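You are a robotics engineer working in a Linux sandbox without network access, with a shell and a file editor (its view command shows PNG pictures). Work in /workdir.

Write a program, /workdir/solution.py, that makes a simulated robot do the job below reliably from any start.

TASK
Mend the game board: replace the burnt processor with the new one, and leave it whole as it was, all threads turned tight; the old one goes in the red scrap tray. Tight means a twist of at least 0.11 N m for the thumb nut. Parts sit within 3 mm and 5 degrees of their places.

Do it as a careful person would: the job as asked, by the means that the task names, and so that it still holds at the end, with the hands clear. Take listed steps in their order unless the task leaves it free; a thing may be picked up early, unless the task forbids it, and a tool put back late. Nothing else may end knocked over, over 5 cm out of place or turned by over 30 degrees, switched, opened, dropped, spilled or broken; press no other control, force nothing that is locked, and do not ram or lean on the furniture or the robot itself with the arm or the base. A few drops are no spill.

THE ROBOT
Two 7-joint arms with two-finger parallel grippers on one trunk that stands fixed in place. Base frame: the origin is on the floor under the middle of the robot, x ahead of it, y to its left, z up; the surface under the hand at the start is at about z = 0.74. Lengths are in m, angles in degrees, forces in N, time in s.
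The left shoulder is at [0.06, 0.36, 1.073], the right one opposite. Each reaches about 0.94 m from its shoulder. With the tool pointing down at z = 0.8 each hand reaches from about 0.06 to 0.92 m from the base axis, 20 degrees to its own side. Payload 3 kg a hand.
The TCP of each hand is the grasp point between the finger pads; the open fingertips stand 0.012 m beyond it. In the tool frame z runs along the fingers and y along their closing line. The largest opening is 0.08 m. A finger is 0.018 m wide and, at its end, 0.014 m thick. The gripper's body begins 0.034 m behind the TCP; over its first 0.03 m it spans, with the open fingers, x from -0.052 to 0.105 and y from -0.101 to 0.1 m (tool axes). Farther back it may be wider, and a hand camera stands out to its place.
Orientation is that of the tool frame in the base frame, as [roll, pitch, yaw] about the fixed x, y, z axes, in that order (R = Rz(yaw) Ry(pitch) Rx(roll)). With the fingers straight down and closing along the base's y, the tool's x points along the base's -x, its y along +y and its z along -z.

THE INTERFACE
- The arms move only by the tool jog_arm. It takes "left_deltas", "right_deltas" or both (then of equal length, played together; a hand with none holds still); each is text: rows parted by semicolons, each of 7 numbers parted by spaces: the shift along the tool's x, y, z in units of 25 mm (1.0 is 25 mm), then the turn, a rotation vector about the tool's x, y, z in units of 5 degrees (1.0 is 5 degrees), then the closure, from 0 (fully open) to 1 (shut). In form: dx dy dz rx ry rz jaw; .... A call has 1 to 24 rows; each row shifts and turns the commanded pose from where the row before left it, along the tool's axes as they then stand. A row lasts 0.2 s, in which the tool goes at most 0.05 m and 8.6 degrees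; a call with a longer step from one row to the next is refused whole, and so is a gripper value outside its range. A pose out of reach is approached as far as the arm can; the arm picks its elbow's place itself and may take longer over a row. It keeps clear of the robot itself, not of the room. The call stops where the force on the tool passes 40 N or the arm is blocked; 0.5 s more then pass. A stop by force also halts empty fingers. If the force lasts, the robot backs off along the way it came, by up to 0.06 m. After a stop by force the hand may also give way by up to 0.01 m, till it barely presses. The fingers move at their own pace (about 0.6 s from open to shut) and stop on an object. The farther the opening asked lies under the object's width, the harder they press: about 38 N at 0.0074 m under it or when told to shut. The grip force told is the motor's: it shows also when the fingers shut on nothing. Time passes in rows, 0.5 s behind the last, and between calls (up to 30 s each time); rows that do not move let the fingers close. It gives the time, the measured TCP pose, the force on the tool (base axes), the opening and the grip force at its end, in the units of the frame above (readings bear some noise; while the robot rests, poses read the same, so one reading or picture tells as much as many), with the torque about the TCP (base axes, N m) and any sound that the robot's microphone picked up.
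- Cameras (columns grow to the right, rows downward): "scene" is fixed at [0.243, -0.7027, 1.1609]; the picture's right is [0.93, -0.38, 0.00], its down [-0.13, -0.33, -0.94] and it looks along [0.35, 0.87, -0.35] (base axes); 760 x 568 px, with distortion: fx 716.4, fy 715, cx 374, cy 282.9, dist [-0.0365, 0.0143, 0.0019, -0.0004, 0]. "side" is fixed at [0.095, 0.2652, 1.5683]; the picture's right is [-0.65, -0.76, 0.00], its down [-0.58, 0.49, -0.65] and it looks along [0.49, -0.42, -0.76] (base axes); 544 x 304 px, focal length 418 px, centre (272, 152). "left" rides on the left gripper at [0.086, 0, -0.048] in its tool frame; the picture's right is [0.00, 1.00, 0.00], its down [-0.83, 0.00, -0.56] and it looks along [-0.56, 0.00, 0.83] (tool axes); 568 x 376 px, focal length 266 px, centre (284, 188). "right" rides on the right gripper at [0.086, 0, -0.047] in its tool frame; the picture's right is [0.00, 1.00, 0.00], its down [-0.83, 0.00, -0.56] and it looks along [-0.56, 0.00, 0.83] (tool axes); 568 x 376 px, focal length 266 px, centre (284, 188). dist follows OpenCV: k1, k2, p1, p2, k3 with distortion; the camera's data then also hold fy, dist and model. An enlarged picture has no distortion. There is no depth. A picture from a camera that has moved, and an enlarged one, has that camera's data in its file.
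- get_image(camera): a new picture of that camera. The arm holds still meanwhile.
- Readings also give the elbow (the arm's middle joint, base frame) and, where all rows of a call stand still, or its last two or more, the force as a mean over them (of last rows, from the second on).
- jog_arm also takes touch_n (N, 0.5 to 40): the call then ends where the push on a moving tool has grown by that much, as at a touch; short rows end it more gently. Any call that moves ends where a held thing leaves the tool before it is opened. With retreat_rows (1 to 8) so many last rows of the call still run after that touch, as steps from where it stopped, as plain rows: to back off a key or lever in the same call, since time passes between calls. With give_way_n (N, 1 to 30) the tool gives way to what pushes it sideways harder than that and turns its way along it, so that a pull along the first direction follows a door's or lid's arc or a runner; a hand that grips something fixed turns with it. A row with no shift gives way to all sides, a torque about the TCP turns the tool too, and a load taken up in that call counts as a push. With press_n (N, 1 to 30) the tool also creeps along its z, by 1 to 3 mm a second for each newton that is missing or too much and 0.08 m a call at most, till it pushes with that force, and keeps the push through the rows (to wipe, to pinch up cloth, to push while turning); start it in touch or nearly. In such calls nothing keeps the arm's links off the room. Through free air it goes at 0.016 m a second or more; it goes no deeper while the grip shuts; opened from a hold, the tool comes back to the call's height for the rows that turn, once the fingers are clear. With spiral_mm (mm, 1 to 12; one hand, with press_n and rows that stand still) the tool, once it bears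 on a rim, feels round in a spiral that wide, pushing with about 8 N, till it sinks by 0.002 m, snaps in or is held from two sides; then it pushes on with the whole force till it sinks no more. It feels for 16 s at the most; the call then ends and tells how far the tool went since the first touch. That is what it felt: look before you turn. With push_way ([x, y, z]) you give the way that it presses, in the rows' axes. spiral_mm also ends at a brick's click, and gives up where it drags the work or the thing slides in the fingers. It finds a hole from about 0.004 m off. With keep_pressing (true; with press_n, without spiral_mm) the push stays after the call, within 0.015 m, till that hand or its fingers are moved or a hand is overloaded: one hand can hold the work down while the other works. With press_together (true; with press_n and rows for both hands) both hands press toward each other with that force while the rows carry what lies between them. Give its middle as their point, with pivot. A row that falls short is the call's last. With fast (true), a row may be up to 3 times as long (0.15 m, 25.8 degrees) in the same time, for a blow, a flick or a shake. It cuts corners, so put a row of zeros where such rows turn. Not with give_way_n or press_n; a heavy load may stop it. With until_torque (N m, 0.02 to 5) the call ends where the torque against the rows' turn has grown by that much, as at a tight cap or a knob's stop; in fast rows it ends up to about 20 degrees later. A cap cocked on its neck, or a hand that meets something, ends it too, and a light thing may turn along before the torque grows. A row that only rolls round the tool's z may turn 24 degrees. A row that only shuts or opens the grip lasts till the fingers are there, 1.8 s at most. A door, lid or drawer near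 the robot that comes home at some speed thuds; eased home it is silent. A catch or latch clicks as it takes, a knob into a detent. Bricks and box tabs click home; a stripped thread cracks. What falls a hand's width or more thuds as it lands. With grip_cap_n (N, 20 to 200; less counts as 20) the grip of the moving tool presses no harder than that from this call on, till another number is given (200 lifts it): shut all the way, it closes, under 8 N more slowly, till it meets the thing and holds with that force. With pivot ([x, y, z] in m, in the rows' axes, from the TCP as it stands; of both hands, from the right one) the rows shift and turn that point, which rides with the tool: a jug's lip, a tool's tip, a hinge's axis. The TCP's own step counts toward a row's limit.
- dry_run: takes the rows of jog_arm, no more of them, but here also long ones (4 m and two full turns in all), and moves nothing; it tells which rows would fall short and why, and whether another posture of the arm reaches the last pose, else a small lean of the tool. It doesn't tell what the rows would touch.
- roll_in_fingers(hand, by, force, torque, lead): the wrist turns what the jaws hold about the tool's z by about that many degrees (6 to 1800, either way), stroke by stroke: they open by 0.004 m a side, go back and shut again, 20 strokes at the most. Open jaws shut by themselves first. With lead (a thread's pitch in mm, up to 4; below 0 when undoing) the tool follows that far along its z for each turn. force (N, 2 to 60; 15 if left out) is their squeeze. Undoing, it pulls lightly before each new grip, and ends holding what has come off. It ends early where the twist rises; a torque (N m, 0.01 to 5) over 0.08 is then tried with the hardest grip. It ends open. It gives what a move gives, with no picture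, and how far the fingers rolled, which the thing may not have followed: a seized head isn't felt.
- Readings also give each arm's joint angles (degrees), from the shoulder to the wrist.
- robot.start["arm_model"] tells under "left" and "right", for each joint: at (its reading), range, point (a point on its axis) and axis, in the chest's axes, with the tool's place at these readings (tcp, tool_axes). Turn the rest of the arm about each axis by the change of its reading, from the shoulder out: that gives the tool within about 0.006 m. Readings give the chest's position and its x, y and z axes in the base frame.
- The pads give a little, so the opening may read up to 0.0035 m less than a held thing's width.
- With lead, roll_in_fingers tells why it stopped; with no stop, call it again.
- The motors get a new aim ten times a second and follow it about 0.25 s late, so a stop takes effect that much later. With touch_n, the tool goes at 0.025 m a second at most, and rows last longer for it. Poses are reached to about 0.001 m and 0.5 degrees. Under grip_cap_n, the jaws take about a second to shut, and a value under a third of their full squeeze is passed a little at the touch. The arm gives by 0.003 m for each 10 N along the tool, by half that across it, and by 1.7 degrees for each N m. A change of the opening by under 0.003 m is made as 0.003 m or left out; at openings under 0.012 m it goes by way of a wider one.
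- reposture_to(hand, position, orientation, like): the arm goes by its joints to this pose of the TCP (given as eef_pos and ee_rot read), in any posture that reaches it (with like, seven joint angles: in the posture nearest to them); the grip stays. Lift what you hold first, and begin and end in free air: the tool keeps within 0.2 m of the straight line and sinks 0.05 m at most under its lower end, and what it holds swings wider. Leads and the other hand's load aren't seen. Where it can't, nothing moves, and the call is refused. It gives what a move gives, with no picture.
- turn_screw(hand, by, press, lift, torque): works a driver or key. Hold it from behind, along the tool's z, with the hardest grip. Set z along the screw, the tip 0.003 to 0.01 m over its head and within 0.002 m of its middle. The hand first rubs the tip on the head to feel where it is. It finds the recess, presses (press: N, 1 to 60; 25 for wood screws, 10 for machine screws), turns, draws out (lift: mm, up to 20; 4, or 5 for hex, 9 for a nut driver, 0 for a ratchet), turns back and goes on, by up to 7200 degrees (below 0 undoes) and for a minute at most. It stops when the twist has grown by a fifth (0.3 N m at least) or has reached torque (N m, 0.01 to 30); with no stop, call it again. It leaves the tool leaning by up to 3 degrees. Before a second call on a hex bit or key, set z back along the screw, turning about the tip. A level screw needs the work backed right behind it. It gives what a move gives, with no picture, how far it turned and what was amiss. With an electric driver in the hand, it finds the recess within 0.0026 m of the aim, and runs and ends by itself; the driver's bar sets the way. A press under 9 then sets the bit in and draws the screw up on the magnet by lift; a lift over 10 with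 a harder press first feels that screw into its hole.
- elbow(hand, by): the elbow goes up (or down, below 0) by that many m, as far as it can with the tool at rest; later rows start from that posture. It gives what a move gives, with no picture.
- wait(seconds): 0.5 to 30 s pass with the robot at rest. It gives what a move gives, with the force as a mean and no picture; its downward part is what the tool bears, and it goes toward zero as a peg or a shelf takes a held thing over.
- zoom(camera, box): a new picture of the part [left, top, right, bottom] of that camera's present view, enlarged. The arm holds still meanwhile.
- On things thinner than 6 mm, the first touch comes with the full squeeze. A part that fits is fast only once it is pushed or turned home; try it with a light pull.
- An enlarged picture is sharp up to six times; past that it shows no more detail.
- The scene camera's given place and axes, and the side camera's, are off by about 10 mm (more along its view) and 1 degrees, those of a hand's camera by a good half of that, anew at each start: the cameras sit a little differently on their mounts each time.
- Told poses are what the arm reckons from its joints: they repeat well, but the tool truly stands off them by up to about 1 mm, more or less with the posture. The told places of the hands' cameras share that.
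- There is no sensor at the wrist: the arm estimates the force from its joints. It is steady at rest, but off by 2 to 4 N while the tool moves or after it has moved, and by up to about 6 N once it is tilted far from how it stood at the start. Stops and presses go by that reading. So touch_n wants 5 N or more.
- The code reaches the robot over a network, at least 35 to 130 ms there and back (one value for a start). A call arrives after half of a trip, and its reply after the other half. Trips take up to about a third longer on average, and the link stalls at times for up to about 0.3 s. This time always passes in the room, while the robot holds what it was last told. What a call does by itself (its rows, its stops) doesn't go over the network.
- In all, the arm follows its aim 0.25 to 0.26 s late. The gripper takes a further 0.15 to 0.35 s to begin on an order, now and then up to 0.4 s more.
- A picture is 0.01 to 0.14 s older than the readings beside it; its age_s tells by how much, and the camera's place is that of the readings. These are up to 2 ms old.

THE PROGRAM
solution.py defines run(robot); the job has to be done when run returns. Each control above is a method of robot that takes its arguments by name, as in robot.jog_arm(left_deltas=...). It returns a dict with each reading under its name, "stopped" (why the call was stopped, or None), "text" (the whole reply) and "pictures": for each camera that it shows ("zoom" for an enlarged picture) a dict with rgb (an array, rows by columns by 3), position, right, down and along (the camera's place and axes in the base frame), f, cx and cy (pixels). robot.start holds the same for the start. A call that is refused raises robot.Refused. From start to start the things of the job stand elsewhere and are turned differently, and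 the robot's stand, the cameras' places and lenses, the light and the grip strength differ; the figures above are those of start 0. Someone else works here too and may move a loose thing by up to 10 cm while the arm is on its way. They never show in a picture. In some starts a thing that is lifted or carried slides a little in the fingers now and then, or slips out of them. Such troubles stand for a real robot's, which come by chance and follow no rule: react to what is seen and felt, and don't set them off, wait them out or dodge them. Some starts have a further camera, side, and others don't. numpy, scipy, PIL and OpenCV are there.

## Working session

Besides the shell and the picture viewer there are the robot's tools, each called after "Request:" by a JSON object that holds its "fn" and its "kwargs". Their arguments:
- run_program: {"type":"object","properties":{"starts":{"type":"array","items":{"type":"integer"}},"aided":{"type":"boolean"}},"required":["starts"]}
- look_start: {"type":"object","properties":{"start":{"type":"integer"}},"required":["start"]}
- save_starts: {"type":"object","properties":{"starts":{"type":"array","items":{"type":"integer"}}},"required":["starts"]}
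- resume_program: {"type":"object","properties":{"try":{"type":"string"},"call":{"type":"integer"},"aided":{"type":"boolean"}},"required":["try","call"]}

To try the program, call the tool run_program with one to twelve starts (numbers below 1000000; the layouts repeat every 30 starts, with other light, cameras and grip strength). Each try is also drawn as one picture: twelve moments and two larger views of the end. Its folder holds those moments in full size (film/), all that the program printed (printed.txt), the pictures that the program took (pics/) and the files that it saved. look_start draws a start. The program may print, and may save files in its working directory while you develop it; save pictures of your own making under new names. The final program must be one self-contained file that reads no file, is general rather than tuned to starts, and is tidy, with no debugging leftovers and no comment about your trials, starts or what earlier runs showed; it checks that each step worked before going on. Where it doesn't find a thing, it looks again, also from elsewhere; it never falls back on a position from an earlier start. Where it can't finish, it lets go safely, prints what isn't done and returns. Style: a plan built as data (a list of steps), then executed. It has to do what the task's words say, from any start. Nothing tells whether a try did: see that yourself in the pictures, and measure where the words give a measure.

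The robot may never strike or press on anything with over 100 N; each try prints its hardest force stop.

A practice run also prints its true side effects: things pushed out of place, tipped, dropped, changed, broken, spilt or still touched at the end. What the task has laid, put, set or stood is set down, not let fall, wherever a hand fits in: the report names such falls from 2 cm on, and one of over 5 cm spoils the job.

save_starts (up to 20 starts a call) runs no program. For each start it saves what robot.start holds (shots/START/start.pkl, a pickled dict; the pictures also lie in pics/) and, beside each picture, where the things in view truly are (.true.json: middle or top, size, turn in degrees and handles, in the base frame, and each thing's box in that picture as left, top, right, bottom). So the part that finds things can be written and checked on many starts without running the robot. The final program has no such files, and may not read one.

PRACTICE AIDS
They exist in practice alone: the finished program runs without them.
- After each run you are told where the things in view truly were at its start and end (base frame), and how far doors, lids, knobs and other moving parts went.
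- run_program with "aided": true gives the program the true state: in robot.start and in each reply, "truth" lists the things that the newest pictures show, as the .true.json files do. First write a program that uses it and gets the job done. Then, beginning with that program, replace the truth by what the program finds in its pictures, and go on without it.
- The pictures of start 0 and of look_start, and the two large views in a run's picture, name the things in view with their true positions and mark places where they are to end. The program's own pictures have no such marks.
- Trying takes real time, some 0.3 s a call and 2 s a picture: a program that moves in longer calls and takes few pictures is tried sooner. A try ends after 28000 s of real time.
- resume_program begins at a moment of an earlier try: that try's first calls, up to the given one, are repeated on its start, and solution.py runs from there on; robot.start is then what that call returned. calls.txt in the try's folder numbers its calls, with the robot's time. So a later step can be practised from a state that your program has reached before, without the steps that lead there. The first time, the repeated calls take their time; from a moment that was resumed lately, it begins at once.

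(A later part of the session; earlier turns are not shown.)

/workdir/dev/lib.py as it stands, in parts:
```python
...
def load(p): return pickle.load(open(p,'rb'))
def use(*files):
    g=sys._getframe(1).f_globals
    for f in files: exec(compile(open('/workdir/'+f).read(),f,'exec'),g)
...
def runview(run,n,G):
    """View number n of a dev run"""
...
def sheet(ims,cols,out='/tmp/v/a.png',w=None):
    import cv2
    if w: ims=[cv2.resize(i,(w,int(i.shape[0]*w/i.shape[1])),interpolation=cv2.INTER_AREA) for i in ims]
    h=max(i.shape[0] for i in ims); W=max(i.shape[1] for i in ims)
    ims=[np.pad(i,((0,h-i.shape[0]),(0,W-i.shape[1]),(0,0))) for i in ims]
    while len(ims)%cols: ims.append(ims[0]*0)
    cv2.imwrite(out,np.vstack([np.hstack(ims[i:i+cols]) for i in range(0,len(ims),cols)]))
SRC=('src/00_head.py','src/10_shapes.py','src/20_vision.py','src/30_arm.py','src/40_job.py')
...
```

Request:
{"fn": "run_program", "kwargs": {"starts": [0,1,2,3,4,5,6,7,8,10,11,12], "aided": true}}

```text
start 0: the program ran to its end; ended at 468 s after 360 calls; force stops 0; side effects: none; picture: runs/014_start0/film.png
truly, at the start (base frame, m): game board middle [0.487, -0.017, 0.776], turned -90.0 degrees; heat sink middle [0.487, 0.003, 0.775], turned -90.0 degrees; cooling fan middle [0.486, 0.003, 0.792], turned -90.0 degrees; fan guard middle [0.486, 0.003, 0.803], turned -90.0 degrees; new processor middle [0.6, -0.254, 0.756], turned -66.0 degrees; thumb nut middle [0.466, 0.023, 0.811], turned -90.0 degrees; thumb nut middle [0.507, -0.017, 0.811], turned -90.0 degrees; burnt processor middle [0.487, 0.003, 0.761], turned -90.0 degrees; game scrap top [0.587, 0.248, 0.744], turned -109.0 degrees; red scrap tray middle [0.587, 0.248, 0.755],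 turned -109.0 degrees; pink spares tray middle [0.6, -0.254, 0.755], turned -66.0 degrees; game board leaflet middle [0.824, -0.029, 0.873], turned -78.0 degrees; yellow cloth middle [0.639, 0.487, 0.756], its own corners [[0.615, 0.555, 0.741], [0.564, 0.472, 0.741], [0.694, 0.367, 0.741], [0.734, 0.545, 0.741]], 34% lying open; orange t-shirt middle [0.649, -0.53, 0.77], its own corners (two of the hem, then the upper outer ends) [[0.571, -0.509, 0.742], [0.638, -0.559, 0.745], [0.636, -0.615, 0.741], [0.593, -0.441, 0.741]], the middle of its top edge [0.746, -0.555, 0.749], 18% lying open
truly, at the end (base frame, m): game board middle [0.487, -0.017, 0.776], turned -90.0 degrees; heat sink middle [0.534, 0.067, 0.765], turned -2.0 degrees; cooling fan middle [0.576, 0.016, 0.755], turned -91.0 degrees; fan guard middle [0.628, 0.042, 0.749], turned -76.0 degrees; new processor middle [0.546, -0.183, 0.744], turned -100.0 degrees; thumb nut middle [0.615, 0.012, 0.745], turned -147.0 degrees; thumb nut middle [0.526, -0.007, 0.759], turned 8.0 degrees; burnt processor middle [0.493, 0.056, 0.759], turned -93.0 degrees; game scrap top [0.587, 0.248, 0.744], turned -109.0 degrees; pink spares tray middle [0.6, -0.254, 0.755], turned -66.0 degrees; game board leaflet middle [0.824, -0.029, 0.873], turned -78.0 degrees; yellow cloth middle [0.639, 0.487, 0.756], its own corners [[0.615, 0.555, 0.741], [0.564, 0.472, 0.741], [0.694, 0.367, 0.741], [0.734, 0.545, 0.741]], 34% lying open; red scrap tray middle [0.587, 0.248, 0.755], turned -109.0 degrees; orange t-shirt middle [0.649, -0.53, 0.77], its own corners (two of the hem, then the upper outer ends) [[0.571, -0.509, 0.742], [0.638, -0.559, 0.745], [0.636, -0.615, 0.741], [0.593, -0.441, 0.741]], the middle of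 its top edge [0.746, -0.555, 0.749], 18% lying open; teal handheld middle [0.57, 0.66, 0.749], turned 0.0 degrees; brown mailer right inner wall middle [0.426, 0.72, 0.741], turned to 0.0 degrees (shut 90.0, open 0.0)
truly, parts that move: brown mailer right inner wall turns from 90 (shut) to 0 (open) degrees: 0 at the start, 0 to 0 on the way, 0 at the end; brown mailer right wall top turns from 90 (shut) to 0 (open) degrees: 0 at the start, 0 to 0 on the way, 0 at the end

start 1: the program ran to its end; ended at 362 s after 274 calls; force stops 0; side effects: game sink is still touched; picture: runs/014_start1/film.png
truly, at the start (base frame, m): game board middle [0.496, -0.065, 0.776], turned -122.0 degrees; heat sink middle [0.507, -0.048, 0.775], turned -122.0 degrees; cooling fan middle [0.506, -0.048, 0.792], turned -122.0 degrees; fan guard middle [0.507, -0.048, 0.803], turned -122.0 degrees; new processor middle [0.604, -0.427, 0.756], turned -85.0 degrees; thumb nut middle [0.5, -0.021, 0.811], turned -122.0 degrees; thumb nut middle [0.513, -0.076, 0.811], turned -122.0 degrees; burnt processor middle [0.507, -0.048, 0.761], turned -122.0 degrees; game scrap top [0.608, 0.19, 0.744], turned -86.0 degrees; pink spares tray middle [0.604, -0.427, 0.755], turned -85.0 degrees; red scrap tray middle [0.608, 0.19, 0.755], turned -86.0 degrees; yellow cloth middle [0.639, 0.387, 0.756], its own corners [[0.615, 0.455, 0.741], [0.564, 0.372, 0.741], [0.694, 0.267, 0.741], [0.734, 0.445, 0.741]], 34% lying open; orange t-shirt middle [0.649, -0.63, 0.77], its own corners (two of the hem, then the upper outer ends) [[0.571, -0.609, 0.742], [0.638, -0.659, 0.745], [0.636, -0.715, 0.741], [0.593, -0.541, 0.741]], the middle of its top edge [0.746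, -0.655, 0.749], 18% lying open; game board leaflet middle [0.846, -0.207, 0.873], turned -90.0 degrees
truly, at the end (base frame, m): game board middle [0.496, -0.065, 0.776], turned -121.0 degrees; heat sink middle [0.476, -0.087, 0.769], turned 20.0 degrees; cooling fan middle [0.47, 0.016, 0.761], turned -117.0 degrees; fan guard middle [0.397, -0.024, 0.743], turned -128.0 degrees; new processor middle [0.604, -0.427, 0.756], turned -85.0 degrees; thumb nut middle [0.408, 0.011, 0.745], turned -23.0 degrees; thumb nut middle [0.434, -0.004, 0.748], turned -113.0 degrees; burnt processor middle [0.507, -0.048, 0.761], turned -121.0 degrees; game scrap top [0.608, 0.19, 0.744], turned -86.0 degrees; red scrap tray middle [0.608, 0.19, 0.755], turned -86.0 degrees; yellow cloth middle [0.639, 0.387, 0.756], its own corners [[0.615, 0.455, 0.741], [0.564, 0.372, 0.741], [0.694, 0.267, 0.741], [0.734, 0.445, 0.741]], 34% lying open; teal handheld middle [0.57, 0.56, 0.749], turned 0.0 degrees; brown mailer right inner wall middle [0.426, 0.62, 0.741], turned to 0.0 degrees (shut 90.0, open 0.0); game board leaflet middle [0.846, -0.207, 0.873], turned -90.0 degrees; brown mailer right outer wall middle [0.426, 0.685, 0.741], turned to -0.0 degrees (shut 90.0, open 0.0); pink spares tray middle [0.604, -0.427, 0.755], turned -85.0 degrees
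truly, parts that move: brown mailer right inner wall turns from 90 (shut) to 0 (open) degrees: 0 at the start, 0 to 0 on the way, 0 at the end; brown mailer right outer wall turns from 90 (shut) to 0 (open) degrees: -0 at the start, -0 to -0 on the way, -0 at the end; brown mailer right front ear turns from 90 (shut) to 0 (open) degrees: -0 at the start, -0 to -0 on the way, -0 at the end; brown mailer right back ear turns from 90 (shut) to 0 (open) degrees: 0 at the start, 0 to 0 on the way, 0 at the end

start 2: the program ran to its end; ended at 368 s after 271 calls; force stops 0; side effects: none; picture: runs/014_start2/film.png
truly, at the start (base frame, m): game board middle [0.517, 0.112, 0.776], turned -56.0 degrees; heat sink middle [0.506, 0.129, 0.775], turned -56.0 degrees; cooling fan middle [0.506, 0.129, 0.792], turned -56.0 degrees; fan guard middle [0.506, 0.129, 0.803], turned -56.0 degrees; new processor middle [0.548, -0.217, 0.756], turned -111.0 degrees; thumb nut middle [0.478, 0.134, 0.811], turned -56.0 degrees; thumb nut middle [0.534, 0.124, 0.811], turned -56.0 degrees; burnt processor middle [0.506, 0.129, 0.761], turned -56.0 degrees; game scrap top [0.565, 0.336, 0.744], turned -100.0 degrees; pink spares tray middle [0.548, -0.217, 0.755], turned -111.0 degrees; red scrap tray middle [0.565, 0.336, 0.755], turned -100.0 degrees; yellow cloth middle [0.59, 0.536, 0.756], its own corners [[0.565, 0.605, 0.741], [0.514, 0.522, 0.741], [0.644, 0.417, 0.741], [0.684, 0.595, 0.741]], 34% lying open; game board leaflet middle [0.837, 0.139, 0.873], turned -86.0 degrees; orange t-shirt middle [0.598, -0.48, 0.77], its own corners (two of the hem, then the upper outer ends) [[0.521, -0.46, 0.742], [0.588, -0.509, 0.745], [0.586, -0.566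, 0.741], [0.543, -0.391, 0.741]], the middle of its top edge [0.696, -0.505, 0.749], 18% lying open; teal handheld middle [0.52, 0.71, 0.749], turned 0.0 degrees
truly, at the end (base frame, m): game board middle [0.517, 0.112, 0.776], turned -56.0 degrees; heat sink middle [0.494, 0.092, 0.772], turned -55.0 degrees; cooling fan middle [0.438, 0.108, 0.762], turned -107.0 degrees; fan guard middle [0.397, 0.092, 0.743], turned -69.0 degrees; new processor middle [0.548, -0.217, 0.756], turned -111.0 degrees; thumb nut middle [0.353, 0.13, 0.745], turned -114.0 degrees; thumb nut middle [0.436, 0.085, 0.748], turned -88.0 degrees; burnt processor middle [0.506, 0.129, 0.761], turned -56.0 degrees; game scrap top [0.565, 0.336, 0.744], turned -100.0 degrees; red scrap tray middle [0.565, 0.336, 0.755], turned -100.0 degrees; orange t-shirt middle [0.598, -0.48, 0.77], its own corners (two of the hem, then the upper outer ends) [[0.521, -0.46, 0.742], [0.588, -0.509, 0.745], [0.586, -0.566, 0.741], [0.543, -0.391, 0.741]], the middle of its top edge [0.696, -0.505, 0.749], 18% lying open; game board leaflet middle [0.837, 0.139, 0.873], turned -86.0 degrees; pink spares tray middle [0.548, -0.217, 0.755], turned -111.0 degrees; yellow cloth middle [0.59, 0.536, 0.756], its own corners [[0.565, 0.605, 0.741], [0.514, 0.522, 0.741], [0.644, 0.417, 0.741], [0.684, 0.595, 0.741]], 34% lying open

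start 3: the program ran to its end; ended at 457 s after 363 calls; force stops 0; side effects: none; picture: runs/014_start3/film.png
truly, at the start (base frame, m): game board middle [0.687, 0.075, 0.776], turned -108.0 degrees; heat sink middle [0.693, 0.094, 0.775], turned -108.0 degrees; cooling fan middle [0.693, 0.094, 0.792], turned -108.0 degrees; fan guard middle [0.693, 0.094, 0.803], turned -108.0 degrees; new processor middle [0.759, -0.267, 0.756], turned -108.0 degrees; thumb nut middle [0.68, 0.119, 0.811], turned -108.0 degrees; thumb nut middle [0.706, 0.069, 0.811], turned -108.0 degrees; burnt processor middle [0.693, 0.094, 0.761], turned -108.0 degrees; game scrap top [0.741, 0.287, 0.744], turned -85.0 degrees; pink spares tray middle [0.759, -0.267, 0.755], turned -108.0 degrees; red scrap tray middle [0.741, 0.287, 0.755], turned -85.0 degrees
truly, at the end (base frame, m): game board middle [0.687, 0.075, 0.776], turned -108.0 degrees; heat sink middle [0.638, 0.071, 0.764], turned 83.0 degrees; cooling fan middle [0.565, 0.139, 0.747], turned -107.0 degrees; fan guard middle [0.628, 0.147, 0.753], turned -108.0 degrees; new processor middle [0.76, -0.033, 0.744], turned -103.0 degrees; thumb nut middle [0.567, 0.096, 0.745], turned 150.0 degrees; thumb nut middle [0.603, 0.116, 0.748], turned 93.0 degrees; burnt processor middle [0.72, 0.153, 0.76], turned -99.0 degrees; game scrap top [0.741, 0.287, 0.744], turned -85.0 degrees; pink spares tray middle [0.759, -0.267, 0.755], turned -108.0 degrees; game board leaflet middle [1.027, 0.04, 0.873], turned -109.0 degrees; red scrap tray middle [0.741, 0.287, 0.755], turned -85.0 degrees
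truly, parts that move: brown mailer right inner wall turns from 90 (shut) to 0 (open) degrees: 0 at the start, 0 to 0 on the way, 0 at the end

start 4: the program ran to its end; ended at 467 s after 366 calls; force stops 0; side effects: none; picture: runs/014_start4/film.png
truly, at the start (base frame, m): game board middle [0.556, 0.015, 0.776], turned -124.0 degrees; heat sink middle [0.567, 0.032, 0.775], turned -124.0 degrees; cooling fan middle [0.567, 0.032, 0.792], turned -124.0 degrees; fan guard middle [0.567, 0.032, 0.803], turned -124.0 degrees; new processor middle [0.598, -0.192, 0.756], turned -90.0 degrees; thumb nut middle [0.562, 0.06, 0.811], turned -124.0 degrees; thumb nut middle [0.572, 0.004, 0.811], turned -124.0 degrees; burnt processor middle [0.567, 0.032, 0.761], turned -124.0 degrees; game scrap top [0.605, 0.272, 0.744], turned -118.0 degrees; red scrap tray middle [0.605, 0.272, 0.755], turned -118.0 degrees; pink spares tray middle [0.598, -0.192, 0.755], turned -90.0 degrees; yellow cloth middle [0.64, 0.536, 0.756], its own corners [[0.615, 0.605, 0.741], [0.564, 0.522, 0.741], [0.694, 0.417, 0.741], [0.734, 0.595, 0.741]], 34% lying open; game board leaflet middle [0.874, -0.015, 0.873], turned -96.0 degrees; orange t-shirt middle [0.648, -0.48, 0.77], its own corners (two of the hem, then the upper outer ends) [[0.571, -0.46, 0.742], [0.638, -0.509, 0.745], [0.636, -0.566, 0.741], [0.593, -0.391, 0.741]], the middle of its top edge [0.746, -0.505, 0.749], 18% lying open
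truly, at the end (base frame, m): game board middle [0.556, 0.015, 0.776], turned -124.0 degrees; heat sink middle [0.511, 0.024, 0.768], turned 49.0 degrees; cooling fan middle [0.504, 0.11, 0.755], turned -103.0 degrees; fan guard middle [0.474, 0.042, 0.757], turned -53.0 degrees; new processor middle [0.588, -0.102, 0.745], turned 116.0 degrees; thumb nut middle [0.477, 0.067, 0.745], turned -41.0 degrees; thumb nut middle [0.461, 0.057, 0.745], turned -41.0 degrees; burnt processor middle [0.592, 0.059, 0.758], turned -119.0 degrees; game scrap top [0.605, 0.272, 0.744], turned -118.0 degrees; pink spares tray middle [0.598, -0.192, 0.755], turned -90.0 degrees; game board leaflet middle [0.874, -0.015, 0.873], turned -96.0 degrees; red scrap tray middle [0.605, 0.272, 0.755], turned -118.0 degrees; yellow cloth middle [0.64, 0.536, 0.756], its own corners [[0.615, 0.605, 0.741], [0.564, 0.522, 0.741], [0.694, 0.417, 0.741], [0.734, 0.595, 0.741]], 34% lying open; orange t-shirt middle [0.648, -0.48, 0.77], its own corners (two of the hem, then the upper outer ends) [[0.571, -0.46, 0.742], [0.638, -0.509, 0.745], [0.636, -0.566, 0.741], [0.593, -0.391, 0.741]], the middle of its top edge [0.746, -0.505, 0.749], 18% lying open; teal handheld middle [0.57, 0.71, 0.749], turned 0.0 degrees

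start 5: the program ran to its end; ended at 507 s after 375 calls; force stops 0; side effects: none; picture: runs/014_start5/film.png
truly, at the start (base frame, m): game board middle [0.664, 0.017, 0.776], turned -93.0 degrees; heat sink middle [0.665, 0.037, 0.775], turned -93.0 degrees; cooling fan middle [0.665, 0.037, 0.792], turned -93.0 degrees; fan guard middle [0.665, 0.038, 0.803], turned -93.0 degrees; new processor middle [0.648, -0.214, 0.756], turned -69.0 degrees; thumb nut middle [0.646, 0.058, 0.811], turned -93.0 degrees; thumb nut middle [0.684, 0.016, 0.811], turned -93.0 degrees; game scrap top [0.665, 0.313, 0.744], turned -91.0 degrees; pink spares tray middle [0.648, -0.214, 0.755], turned -69.0 degrees; red scrap tray middle [0.665, 0.313, 0.755], turned -91.0 degrees; orange t-shirt middle [0.699, -0.43, 0.77], its own corners (two of the hem, then the upper outer ends) [[0.621, -0.409, 0.742], [0.688, -0.459, 0.745], [0.686, -0.515, 0.741], [0.643, -0.341, 0.741]], the middle of its top edge [0.796, -0.455, 0.749], 18% lying open
truly, at the end (base frame, m): game board middle [0.664, 0.017, 0.776], turned -93.0 degrees; heat sink middle [0.599, 0.029, 0.764], turned -92.0 degrees; cooling fan middle [0.558, 0.146, 0.765], turned -141.0 degrees; fan guard middle [0.553, 0.088, 0.743], turned -93.0 degrees; new processor middle [0.642, -0.139, 0.744], turned 22.0 degrees; thumb nut middle [0.539, 0.027, 0.747], turned -40.0 degrees; thumb nut middle [0.565, 0.04, 0.748], turned 150.0 degrees; burnt processor middle [0.672, 0.101, 0.76], turned 101.0 degrees; game scrap top [0.665, 0.313, 0.744], turned -91.0 degrees; pink spares tray middle [0.648, -0.214, 0.755], turned -69.0 degrees; game board leaflet middle [0.92, -0.005, 0.873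], turned -108.0 degrees; orange t-shirt middle [0.699, -0.43, 0.77], its own corners (two of the hem, then the upper outer ends) [[0.621, -0.409, 0.742], [0.688, -0.459, 0.745], [0.686, -0.515, 0.741], [0.643, -0.341, 0.741]], the middle of its top edge [0.796, -0.455, 0.749], 18% lying open; red scrap tray middle [0.665, 0.313, 0.755], turned -91.0 degrees; yellow cloth middle [0.689, 0.587, 0.756], its own corners [[0.665, 0.655, 0.741], [0.614, 0.572, 0.741], [0.744, 0.467, 0.741], [0.784, 0.645, 0.741]], 34% lying open

start 6: the program ran to its end; ended at 530 s after 363 calls; force stops 0; side effects: none; picture: runs/014_start6/film.png
truly, at the start (base frame, m): game board middle [0.634, 0.035, 0.776], turned -98.0 degrees; heat sink middle [0.636, 0.055, 0.775], turned -98.0 degrees; cooling fan middle [0.636, 0.055, 0.792], turned -98.0 degrees; fan guard middle [0.636, 0.055, 0.803], turned -98.0 degrees; new processor middle [0.602, -0.282, 0.756], turned -95.0 degrees; thumb nut middle [0.619, 0.077, 0.811], turned -98.0 degrees; thumb nut middle [0.653, 0.032, 0.811], turned -98.0 degrees; game scrap top [0.612, 0.268, 0.744], turned -102.0 degrees; pink spares tray middle [0.602, -0.282, 0.755], turned -95.0 degrees; red scrap tray middle [0.612, 0.268, 0.755], turned -102.0 degrees; orange t-shirt middle [0.649, -0.53, 0.77], its own corners (two of the hem, then the upper outer ends) [[0.571, -0.509, 0.742], [0.638, -0.559, 0.745], [0.636, -0.615, 0.741], [0.593, -0.441, 0.741]], the middle of its top edge [0.746, -0.555, 0.749], 18% lying open; yellow cloth middle [0.639, 0.487, 0.756], its own corners [[0.615, 0.555, 0.741], [0.564, 0.472, 0.741], [0.694, 0.367, 0.741], [0.734, 0.545, 0.741]], 34% lying open; game board leaflet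 middle [0.892, -0.012, 0.873], turned -76.0 degrees
truly, at the end (base frame, m): game board middle [0.634, 0.035, 0.776], turned -98.0 degrees; heat sink middle [0.559, 0.027, 0.763], turned 85.0 degrees; cooling fan middle [0.48, 0.08, 0.747], turned -97.0 degrees; fan guard middle [0.523, 0.057, 0.753], turned -103.0 degrees; new processor middle [0.633, 0.007, 0.758], turned -92.0 degrees; thumb nut middle [0.511, 0.068, 0.748], turned 88.0 degrees; thumb nut middle [0.562, -0.018, 0.761], turned -90.0 degrees; burnt processor middle [0.674, 0.084, 0.758], turned -88.0 degrees; game scrap top [0.612, 0.268, 0.744], turned -102.0 degrees; game board leaflet middle [0.892, -0.012, 0.873], turned -76.0 degrees; red scrap tray middle [0.612, 0.268, 0.755], turned -102.0 degrees; pink spares tray middle [0.602, -0.282, 0.755], turned -95.0 degrees; yellow cloth middle [0.639, 0.487, 0.756], its own corners [[0.615, 0.555, 0.741], [0.564, 0.472, 0.741], [0.694, 0.367, 0.741], [0.734, 0.545, 0.741]], 34% lying open; teal handheld middle [0.57, 0.66, 0.749], turned 0.0 degrees; brown mailer right inner wall middle [0.426, 0.72, 0.741], turned to 0.0 degrees (shut 90.0, open 0.0); brown mailer right wall top middle [0.426, 0.752, 0.741], turned to 0.0 degrees (shut 90.0, open 0.0)
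truly, parts that move: brown mailer right inner wall turns from 90 (shut) to 0 (open) degrees: 0 at the start, 0 to 0 on the way, 0 at the end; brown mailer right wall top turns from 90 (shut) to 0 (open) degrees: 0 at the start, 0 to 0 on the way, 0 at the end

start 7: the program ran to its end; ended at 462 s after 365 calls; force stops 0; side effects: none; picture: runs/014_start7/film.png
truly, at the start (base frame, m): game board middle [0.592, 0.072, 0.776], turned -81.0 degrees; heat sink middle [0.589, 0.092, 0.775], turned -81.0 degrees; cooling fan middle [0.589, 0.092, 0.792], turned -81.0 degrees; fan guard middle [0.589, 0.092, 0.803], turned -81.0 degrees; new processor middle [0.555, -0.31, 0.756], turned -120.0 degrees; thumb nut middle [0.566, 0.108, 0.811], turned -81.0 degrees; thumb nut middle [0.612, 0.075, 0.811], turned -81.0 degrees; burnt processor middle [0.589, 0.092, 0.761], turned -81.0 degrees; game scrap top [0.541, 0.271, 0.744], turned -79.0 degrees; red scrap tray middle [0.541, 0.271, 0.755], turned -79.0 degrees; yellow cloth middle [0.589, 0.487, 0.756], its own corners [[0.565, 0.555, 0.741], [0.514, 0.472, 0.741], [0.644, 0.367, 0.741], [0.684, 0.545, 0.741]], 34% lying open; pink spares tray middle [0.555, -0.31, 0.755], turned -120.0 degrees; game board leaflet middle [0.801, -0.044, 0.873], turned -90.0 degrees
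truly, at the end (base frame, m): game board middle [0.592, 0.072, 0.776], turned -81.0 degrees; heat sink middle [0.481, 0.083, 0.771], turned -81.0 degrees; cooling fan middle [0.473, 0.077, 0.753], turned -76.0 degrees; fan guard middle [0.474, 0.067, 0.743], turned 89.0 degrees; new processor middle [0.58, 0.0, 0.761], turned -90.0 degrees; thumb nut middle [0.542, 0.093, 0.759], turned -159.0 degrees; thumb nut middle [0.54, 0.051, 0.759], turned -159.0 degrees; burnt processor middle [0.571, 0.157, 0.76], turned -81.0 degrees; game scrap top [0.541, 0.271, 0.744], turned -79.0 degrees; game board leaflet middle [0.801, -0.044, 0.873], turned -90.0 degrees; red scrap tray middle [0.541, 0.271, 0.755], turned -79.0 degrees; yellow cloth middle [0.589, 0.487, 0.756], its own corners [[0.565, 0.555, 0.741], [0.514, 0.472, 0.741], [0.644, 0.367, 0.741], [0.684, 0.545, 0.741]], 34% lying open; pink spares tray middle [0.555, -0.31, 0.755], turned -120.0 degrees; teal handheld middle [0.52, 0.66, 0.749], turned 0.0 degrees; brown mailer right inner wall middle [0.376, 0.719, 0.741], turned to 0.0 degrees (shut 90.0, open 0.0)
truly, parts that move: brown mailer right inner wall turns from 90 (shut) to 0 (open) degrees: 0 at the start, 0 to 0 on the way, 0 at the end; brown mailer right wall top turns from 90 (shut) to 0 (open) degrees: 0 at the start, 0 to 0 on the way, 0 at the end

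start 8: the program ran to its end; ended at 452 s after 352 calls; force stops 0; side effects: none; picture: runs/014_start8/film.png
truly, at the start (base frame, m): game board middle [0.641, -0.084, 0.776], turned -102.0 degrees; heat sink middle [0.645, -0.065, 0.775], turned -102.0 degrees; cooling fan middle [0.645, -0.065, 0.792], turned -102.0 degrees; fan guard middle [0.645, -0.064, 0.803], turned -102.0 degrees; new processor middle [0.711, -0.371, 0.756], turned -78.0 degrees; thumb nut middle [0.63, -0.041, 0.811], turned -102.0 degrees; thumb nut middle [0.66, -0.088, 0.811], turned -102.0 degrees; burnt processor middle [0.645, -0.065, 0.761], turned -102.0 degrees; game scrap top [0.697, 0.169, 0.744], turned -110.0 degrees; red scrap tray middle [0.697, 0.169, 0.755], turned -110.0 degrees; pink spares tray middle [0.711, -0.371, 0.755], turned -78.0 degrees
truly, at the end (base frame, m): game board middle [0.64, -0.084, 0.776], turned -102.0 degrees; heat sink middle [0.562, 0.007, 0.761], turned -103.0 degrees; cooling fan middle [0.547, -0.112, 0.756], turned -101.0 degrees; fan guard middle [0.558, -0.036, 0.756], turned -86.0 degrees; new processor middle [0.665, -0.162, 0.761], turned -90.0 degrees; thumb nut middle [0.566, -0.015, 0.746], turned 100.0 degrees; thumb nut middle [0.542, 0.056, 0.748], turned -128.0 degrees; burnt processor middle [0.678, -0.023, 0.759], turned -101.0 degrees; game scrap top [0.697, 0.169, 0.744], turned -110.0 degrees; pink spares tray middle [0.711, -0.371, 0.755], turned -78.0 degrees; game board leaflet middle [0.977, -0.034, 0.873], turned -105.0 degrees; red scrap tray middle [0.697, 0.169, 0.755], turned -110.0 degrees; brown mailer right inner wall middle [0.526, 0.67, 0.741], turned to 0.0 degrees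 (shut 90.0, open 0.0); yellow cloth middle [0.739, 0.437, 0.756], its own corners [[0.715, 0.505, 0.741], [0.664, 0.422, 0.741], [0.794, 0.317, 0.741], [0.834, 0.495, 0.741]], 34% lying open; teal handheld middle [0.67, 0.61, 0.749], turned 0.0 degrees; brown mailer right front ear middle [0.441, 0.743, 0.741], turned to -0.0 degrees (shut 90.0, open 0.0)
truly, parts that move: brown mailer right inner wall turns from 90 (shut) to 0 (open) degrees: 0 at the start, 0 to 0 on the way, 0 at the end; brown mailer right front ear turns from 90 (shut) to 0 (open) degrees: -0 at the start, -0 to -0 on the way, -0 at the end; brown mailer right outer wall turns from 90 (shut) to 0 (open) degrees: -0 at the start, -0 to -0 on the way, -0 at the end

start 10: the program ran to its end; ended at 453 s after 350 calls; force stops 0; side effects: none; picture: runs/014_start10/film.png
truly, at the start (base frame, m): game board middle [0.496, 0.054, 0.776], turned -144.0 degrees; heat sink middle [0.512, 0.066, 0.775], turned -144.0 degrees; cooling fan middle [0.512, 0.066, 0.792], turned -144.0 degrees; fan guard middle [0.513, 0.066, 0.803], turned -144.0 degrees; new processor middle [0.605, -0.262, 0.756], turned -77.0 degrees; thumb nut middle [0.517, 0.094, 0.811], turned -144.0 degrees; thumb nut middle [0.508, 0.038, 0.811], turned -144.0 degrees; burnt processor middle [0.512, 0.066, 0.761], turned -144.0 degrees; game scrap top [0.601, 0.295, 0.744], turned -89.0 degrees; red scrap tray middle [0.601, 0.295, 0.755], turned -89.0 degrees; pink spares tray middle [0.605, -0.262, 0.755], turned -77.0 degrees; game board leaflet middle [0.875, 0.019, 0.873], turned -99.0 degrees; yellow cloth middle [0.64, 0.536, 0.756], its own corners [[0.615, 0.605, 0.741], [0.564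, 0.522, 0.741], [0.694, 0.417, 0.741], [0.734, 0.595, 0.741]], 34% lying open
truly, at the end (base frame, m): game board middle [0.496, 0.054, 0.776], turned -144.0 degrees; heat sink middle [0.545, 0.006, 0.764], turned -144.0 degrees; cooling fan middle [0.581, 0.042, 0.779], turned -64.0 degrees; fan guard middle [0.471, 0.167, 0.746], turned -111.0 degrees; new processor middle [0.526, 0.014, 0.778], turned -90.0 degrees; thumb nut middle [0.557, -0.026, 0.745], turned 157.0 degrees; thumb nut middle [0.599, 0.003, 0.745], turned 157.0 degrees; burnt processor middle [0.606, 0.086, 0.76], turned 48.0 degrees; game scrap top [0.601, 0.295, 0.744], turned -89.0 degrees; pink spares tray middle [0.605, -0.262, 0.755], turned -77.0 degrees; red scrap tray middle [0.601, 0.295, 0.755], turned -89.0 degrees; game board leaflet middle [0.875, 0.019, 0.873], turned -99.0 degrees; yellow cloth middle [0.64, 0.536, 0.756], its own corners [[0.615, 0.605, 0.741], [0.564, 0.522, 0.741], [0.694, 0.417, 0.741], [0.734, 0.595, 0.741]], 34% lying open; teal handheld middle [0.57, 0.71, 0.749], turned 0.0 degrees

start 11: the program ran to its end; ended at 467 s after 336 calls; force stops 0; side effects: none; picture: runs/014_start11/film.png
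truly, at the start (base frame, m): game board middle [0.52, -0.096, 0.776], turned -105.0 degrees; heat sink middle [0.526, -0.077, 0.775], turned -105.0 degrees; cooling fan middle [0.526, -0.077, 0.792], turned -105.0 degrees; fan guard middle [0.526, -0.076, 0.803], turned -105.0 degrees; new processor middle [0.608, -0.37, 0.756], turned -97.0 degrees; thumb nut middle [0.512, -0.052, 0.811], turned -105.0 degrees; thumb nut middle [0.54, -0.101, 0.811], turned -105.0 degrees; game scrap top [0.593, 0.203, 0.744], turned -82.0 degrees; red scrap tray middle [0.593, 0.203, 0.755], turned -82.0 degrees; pink spares tray middle [0.608, -0.37, 0.755], turned -97.0 degrees; yellow cloth middle [0.639, 0.387, 0.756], its own corners [[0.615, 0.455, 0.741], [0.564, 0.372, 0.741], [0.694, 0.267, 0.741], [0.734, 0.445, 0.741]], 34% lying open; game board leaflet middle [0.832, -0.185, 0.873], turned -75.0 degrees; orange t-shirt middle [0.649, -0.63, 0.77], its own corners (two of the hem, then the upper outer ends) [[0.571, -0.609, 0.742], [0.638, -0.659, 0.745], [0.636, -0.715, 0.741], [0.593, -0.541, 0.741]], the middle of its top edge [0.746, -0.655, 0.749], 18% lying open
truly, at the end (base frame, m): game board middle [0.519, -0.096, 0.776], turned -105.0 degrees; heat sink middle [0.443, 0.006, 0.759], turned -109.0 degrees; cooling fan middle [0.406, -0.091, 0.747], turned -137.0 degrees; fan guard middle [0.433, -0.014, 0.75], turned -132.0 degrees; new processor middle [0.575, -0.197, 0.752], turned -78.0 degrees; thumb nut middle [0.411, 0.017, 0.748], turned -120.0 degrees; thumb nut middle [0.432, -0.039, 0.745], turned -5.0 degrees; burnt processor middle [0.535, 0.048, 0.744], turned -108.0 degrees; game scrap top [0.593, 0.203, 0.744], turned -82.0 degrees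; pink spares tray middle [0.608, -0.37, 0.755], turned -97.0 degrees; game board leaflet middle [0.832, -0.185, 0.873], turned -75.0 degrees; yellow cloth middle [0.639, 0.387, 0.756], its own corners [[0.615, 0.455, 0.741], [0.564, 0.372, 0.741], [0.694, 0.267, 0.741], [0.734, 0.445, 0.741]], 34% lying open; teal handheld middle [0.57, 0.56, 0.749], turned 0.0 degrees; brown mailer right inner wall middle [0.426, 0.62, 0.741], turned to 0.0 degrees (shut 90.0, open 0.0); red scrap tray middle [0.593, 0.203, 0.755], turned -82.0 degrees; brown mailer right outer wall middle [0.426, 0.685, 0.741], turned to -0.0 degrees (shut 90.0, open 0.0)
truly, parts that move: brown mailer right inner wall turns from 90 (shut) to 0 (open) degrees: 0 at the start, 0 to 0 on the way, 0 at the end; brown mailer right outer wall turns from 90 (shut) to 0 (open) degrees: -0 at the start, -0 to -0 on the way, -0 at the end; brown mailer right front ear turns from 90 (shut) to 0 (open) degrees: -0 at the start, -0 to -0 on the way, -0 at the end; brown mailer right back ear turns from 90 (shut) to 0 (open) degrees: 0 at the start, 0 to 0 on the way, 0 at the end; brown mailer right lid wing turns from 90 (shut) to 0 (open) degrees: 0 at the start, 0 to 0 on the way, 0 at the end

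start 12: the program ran to its end; ended at 453 s after 356 calls; force stops 0; side effects: game cpu old was dropped, not set down; picture: runs/014_start12/film.png
truly, at the start (base frame, m): game board middle [0.646, -0.013, 0.776], turned -86.0 degrees; heat sink middle [0.644, 0.007, 0.775], turned -86.0 degrees; cooling fan middle [0.644, 0.007, 0.792], turned -86.0 degrees; fan guard middle [0.644, 0.007, 0.803], turned -86.0 degrees; new processor middle [0.746, -0.23, 0.756], turned -108.0 degrees; thumb nut middle [0.623, 0.025, 0.811], turned -86.0 degrees; thumb nut middle [0.666, -0.012, 0.811], turned -86.0 degrees; burnt processor middle [0.644, 0.007, 0.761], turned -86.0 degrees; game scrap top [0.752, 0.33, 0.744], turned -98.0 degrees; pink spares tray middle [0.746, -0.23, 0.755], turned -108.0 degrees; orange t-shirt middle [0.799, -0.48, 0.77], its own corners (two of the hem, then the upper outer ends) [[0.721, -0.459, 0.742], [0.788, -0.509, 0.745], [0.786, -0.565, 0.741], [0.743, -0.391, 0.741]], the middle of its top edge [0.896, -0.505, 0.749], 18% lying open; red scrap tray middle [0.752, 0.33, 0.755], turned -98.0 degrees
truly, at the end (base frame, m): game board middle [0.646, -0.013, 0.776], turned -86.0 degrees; heat sink middle [0.502, -0.021, 0.757], turned -68.0 degrees; cooling fan middle [0.548, 0.003, 0.755], turned -57.0 degrees; fan guard middle [0.552, 0.043, 0.752], turned -51.0 degrees; new processor middle [0.68, -0.076, 0.761], turned -91.0 degrees; thumb nut middle [0.521, -0.018, 0.746], turned -157.0 degrees; thumb nut middle [0.612, -0.053, 0.759], turned -158.0 degrees; burnt processor middle [0.657, 0.042, 0.758], turned -82.0 degrees; game scrap top [0.752, 0.33, 0.744], turned -98.0 degrees; pink spares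 tray middle [0.746, -0.23, 0.755], turned -108.0 degrees; game board leaflet middle [0.976, -0.001, 0.873], turned -103.0 degrees; red scrap tray middle [0.752, 0.33, 0.755], turned -98.0 degrees; orange t-shirt middle [0.799, -0.48, 0.77], its own corners (two of the hem, then the upper outer ends) [[0.721, -0.459, 0.742], [0.788, -0.509, 0.745], [0.786, -0.565, 0.741], [0.743, -0.391, 0.741]], the middle of its top edge [0.896, -0.505, 0.749], 18% lying open
```

```bash
cd /workdir; for d in runs/014_*; do echo $d; grep -h "LANDED\|NATURAL\|NOT IN\|^[A-Za-z.]*\(Error\|Trouble\|Refused\)\|^solution\|^__main" $d/log.txt | cut -c12-130; done
```

```text
runs/014_start0
 LANDED first nut [129.   8.] [0.74, 0.751] tilt 0
 LANDED second nut [ 41. -10.] [0.754, 0.765] tilt 0
 LANDED fan guard [118.  27.] [0.74, 0.761] tilt 166
 LANDED fan [72. 14.] [0.74, 0.78] tilt 30
 LANDED heat sink [49. 64.] [0.753, 0.777] tilt 176
 LANDED burnt processor [ 8. 53.] [0.754, 0.765] tilt 7
 LANDED new processor [  59. -186.] [0.74, 0.748] tilt 0
runs/014_start1
 LANDED first nut [-115.    0.] [0.74, 0.751] tilt 0
 LANDED second nut [-62.  -9.] [0.754, 0.765] tilt 0
 LANDED fan guard [-106.  -36.] [0.74, 0.746] tilt 0
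 LANDED fan [-61.  25.] [0.754, 0.779] tilt 12
 LANDED heat sink [ -6. -49.] [0.757, 0.78] tilt 176
runs/014_start10
 LANDED first nut [101. -18.] [0.74, 0.751] tilt 0
 LANDED second nut [102.  33.] [0.74, 0.751] tilt 0
 LANDED fan guard [-106.   26.] [0.74, 0.752] tilt 175
 LANDED fan [61. 42.] [0.754, 0.804] tilt 90
 LANDED heat sink [68. -9.] [0.754, 0.774] tilt 0
 LANDED burnt processor [39. 87.] [0.753, 0.767] tilt 171
 LANDED new processor [ 50. -20.] [0.774, 0.782] tilt 0
runs/014_start11
 LANDED first nut [-121.   58.] [0.74, 0.751] tilt 0
 LANDED second nut [-99.  14.] [0.74, 0.751] tilt 180
 LANDED fan guard [-97.  32.] [0.74, 0.764] tilt 19
 LANDED fan [-109.   -7.] [0.74, 0.775] tilt 19
 LANDED heat sink [-100.   59.] [0.743, 0.775] tilt 11
 LANDED burnt processor [-22. 124.] [0.74, 0.748] tilt 0
 LANDED new processor [  79. -102.] [0.74, 0.765] tilt 27
runs/014_start12
 LANDED first nut [-123.  -15.] [0.74, 0.751] tilt 0
 LANDED second nut [-37. -57.] [0.754, 0.765] tilt 0
 LANDED fan guard [-73.  32.] [0.74, 0.769] tilt 160
 LANDED fan [-93.   3.] [0.74, 0.772] tilt 20
 LANDED heat sink [-144.  -16.] [0.74, 0.775] tilt 19
 LANDED burnt processor [16. 34.] [0.754, 0.762] tilt 0
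 LANDED new processor [ 30. -86.] [0.757, 0.765] tilt 0
runs/014_start2
 LANDED first nut [-127.   86.] [0.74, 0.751] tilt 0
 LANDED second nut [1. 1.] [0.802, 0.825] tilt 90
 LANDED fan guard [-86.  23.] [0.74, 0.772] tilt 154
 LANDED fan [-68.  20.] [0.754, 0.771] tilt 2
 LANDED heat sink [-31. -24.] [0.754, 0.79] tilt 21
runs/014_start3
 LANDED first nut [-120.  -38.] [0.74, 0.751] tilt 0
 LANDED second nut [  3. -17.] [0.802, 0.824] tilt 90
 LANDED fan guard [-56.  20.] [0.754, 0.76] tilt 0
 LANDED fan [-135.    2.] [0.74, 0.755] tilt 180
 LANDED heat sink [-45. -40.] [0.754, 0.774] tilt 180
 LANDED burnt processor [ 8. 63.] [0.756, 0.764] tilt 0
 LANDED new processor [ 104. -100.] [0.74, 0.748] tilt 180
runs/014_start4
 LANDED first nut [-94. -21.] [0.74, 0.751] tilt 180
 LANDED second nut [-102.  -38.] [0.74, 0.751] tilt 180
 LANDED fan guard [-58. -16.] [0.754, 0.76] tilt 0
 LANDED fan [-96.  30.] [0.74, 0.769] tilt 13
 LANDED heat sink [-43. -37.] [0.754, 0.782] tilt 170
 LANDED burnt processor [ 5. 37.] [0.754, 0.762] tilt 0
 LANDED new processor [  92. -100.] [0.74, 0.749] tilt 178
runs/014_start5
 LANDED first nut [-126.  -16.] [0.736, 0.758] tilt 39
 LANDED second nut [-100.   -2.] [0.737, 0.759] tilt 90
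 LANDED fan guard [-115.   45.] [0.74, 0.746] tilt 0
 LANDED fan [-112.  103.] [0.74, 0.79] tilt 90
 LANDED heat sink [-65. -12.] [0.754, 0.774] tilt 0
 LANDED burnt processor [ 4. 64.] [0.756, 0.764] tilt 180
 LANDED new processor [ -16. -177.] [0.74, 0.748] tilt 180
runs/014_start6
 LANDED first nut [-115.   -2.] [0.74, 0.751] tilt 0
 LANDED second nut [-64. -82.] [0.75, 0.773] tilt 90
 LANDED fan guard [-55.  -9.] [0.754, 0.76] tilt 0
 LANDED fan [-1.  0.] [0.785, 0.8] tilt 0
 LANDED heat sink [-73. -38.] [0.749, 0.777] tilt 172
 LANDED burnt processor [33. 34.] [0.754, 0.762] tilt 0
 LANDED new processor [  3. -48.] [0.754, 0.762] tilt 0
runs/014_start7
 LANDED first nut [-48.   9.] [0.754, 0.765] tilt 0
 LANDED second nut [-56. -31.] [0.754, 0.765] tilt 0
 LANDED fan guard [-118.   -7.] [0.74, 0.746] tilt 180
 LANDED fan [-117.    3.] [0.746, 0.761] tilt 0
 LANDED heat sink [-109.    8.] [0.761, 0.781] tilt 0
 LANDED burnt processor [-9. 68.] [0.756, 0.764] tilt 0
 LANDED new processor [-23. -89.] [0.757, 0.765] tilt 0
runs/014_start8
 LANDED first nut [-89.  38.] [0.74, 0.751] tilt 0
 LANDED second nut [-124.   98.] [0.737, 0.759] tilt 90
 LANDED fan guard [-95.  24.] [0.74, 0.765] tilt 162
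 LANDED fan [-86. -65.] [0.74, 0.771] tilt 19
 LANDED heat sink [-95.  54.] [0.74, 0.782] tilt 21
 LANDED burnt processor [25. 48.] [0.754, 0.764] tilt 6
 LANDED new processor [ 40. -90.] [0.757, 0.765] tilt 0
```

```bash
cd /workdir
cat >> dev/lib.py <<'EOF'
def drops(pat='014_*'):
    return [(f.split('/')[-2],d) for f in sorted(glob.glob(f'/workdir/runs/{pat}/drops.pkl')) for d in load(f)]
EOF
cat > dev/t19.py <<'EOF'
from lib import *
use(*SRC)
ims=[]; cnt={}
for run,d in drops():
    t=d['t']['tilt']; k=(d['name'].split()[-1],'flip' if t>150 else 'side' if t>60 else 'up')
    if k[1]=='up': continue
    cnt[k]=cnt.get(k,0)+1
    if cnt[k]>(4 if k[0]=='processor' else 2): continue
    v=runview(run,d['views'][0][1],globals()); im=v.rgb[:,:,::-1].astype(np.uint8)[:,60:-60].copy()
    cv2.putText(im,'%s %s %d'%(run[4:],d['name'],t),(4,20),0,.7,(0,255,255),2); ims.append((k,im))
ims.sort(key=lambda a:a[0]); sheet([i for k,i in ims],4,w=400)
EOF
cd dev; python3 t19.py
```

```text
(no output)
```

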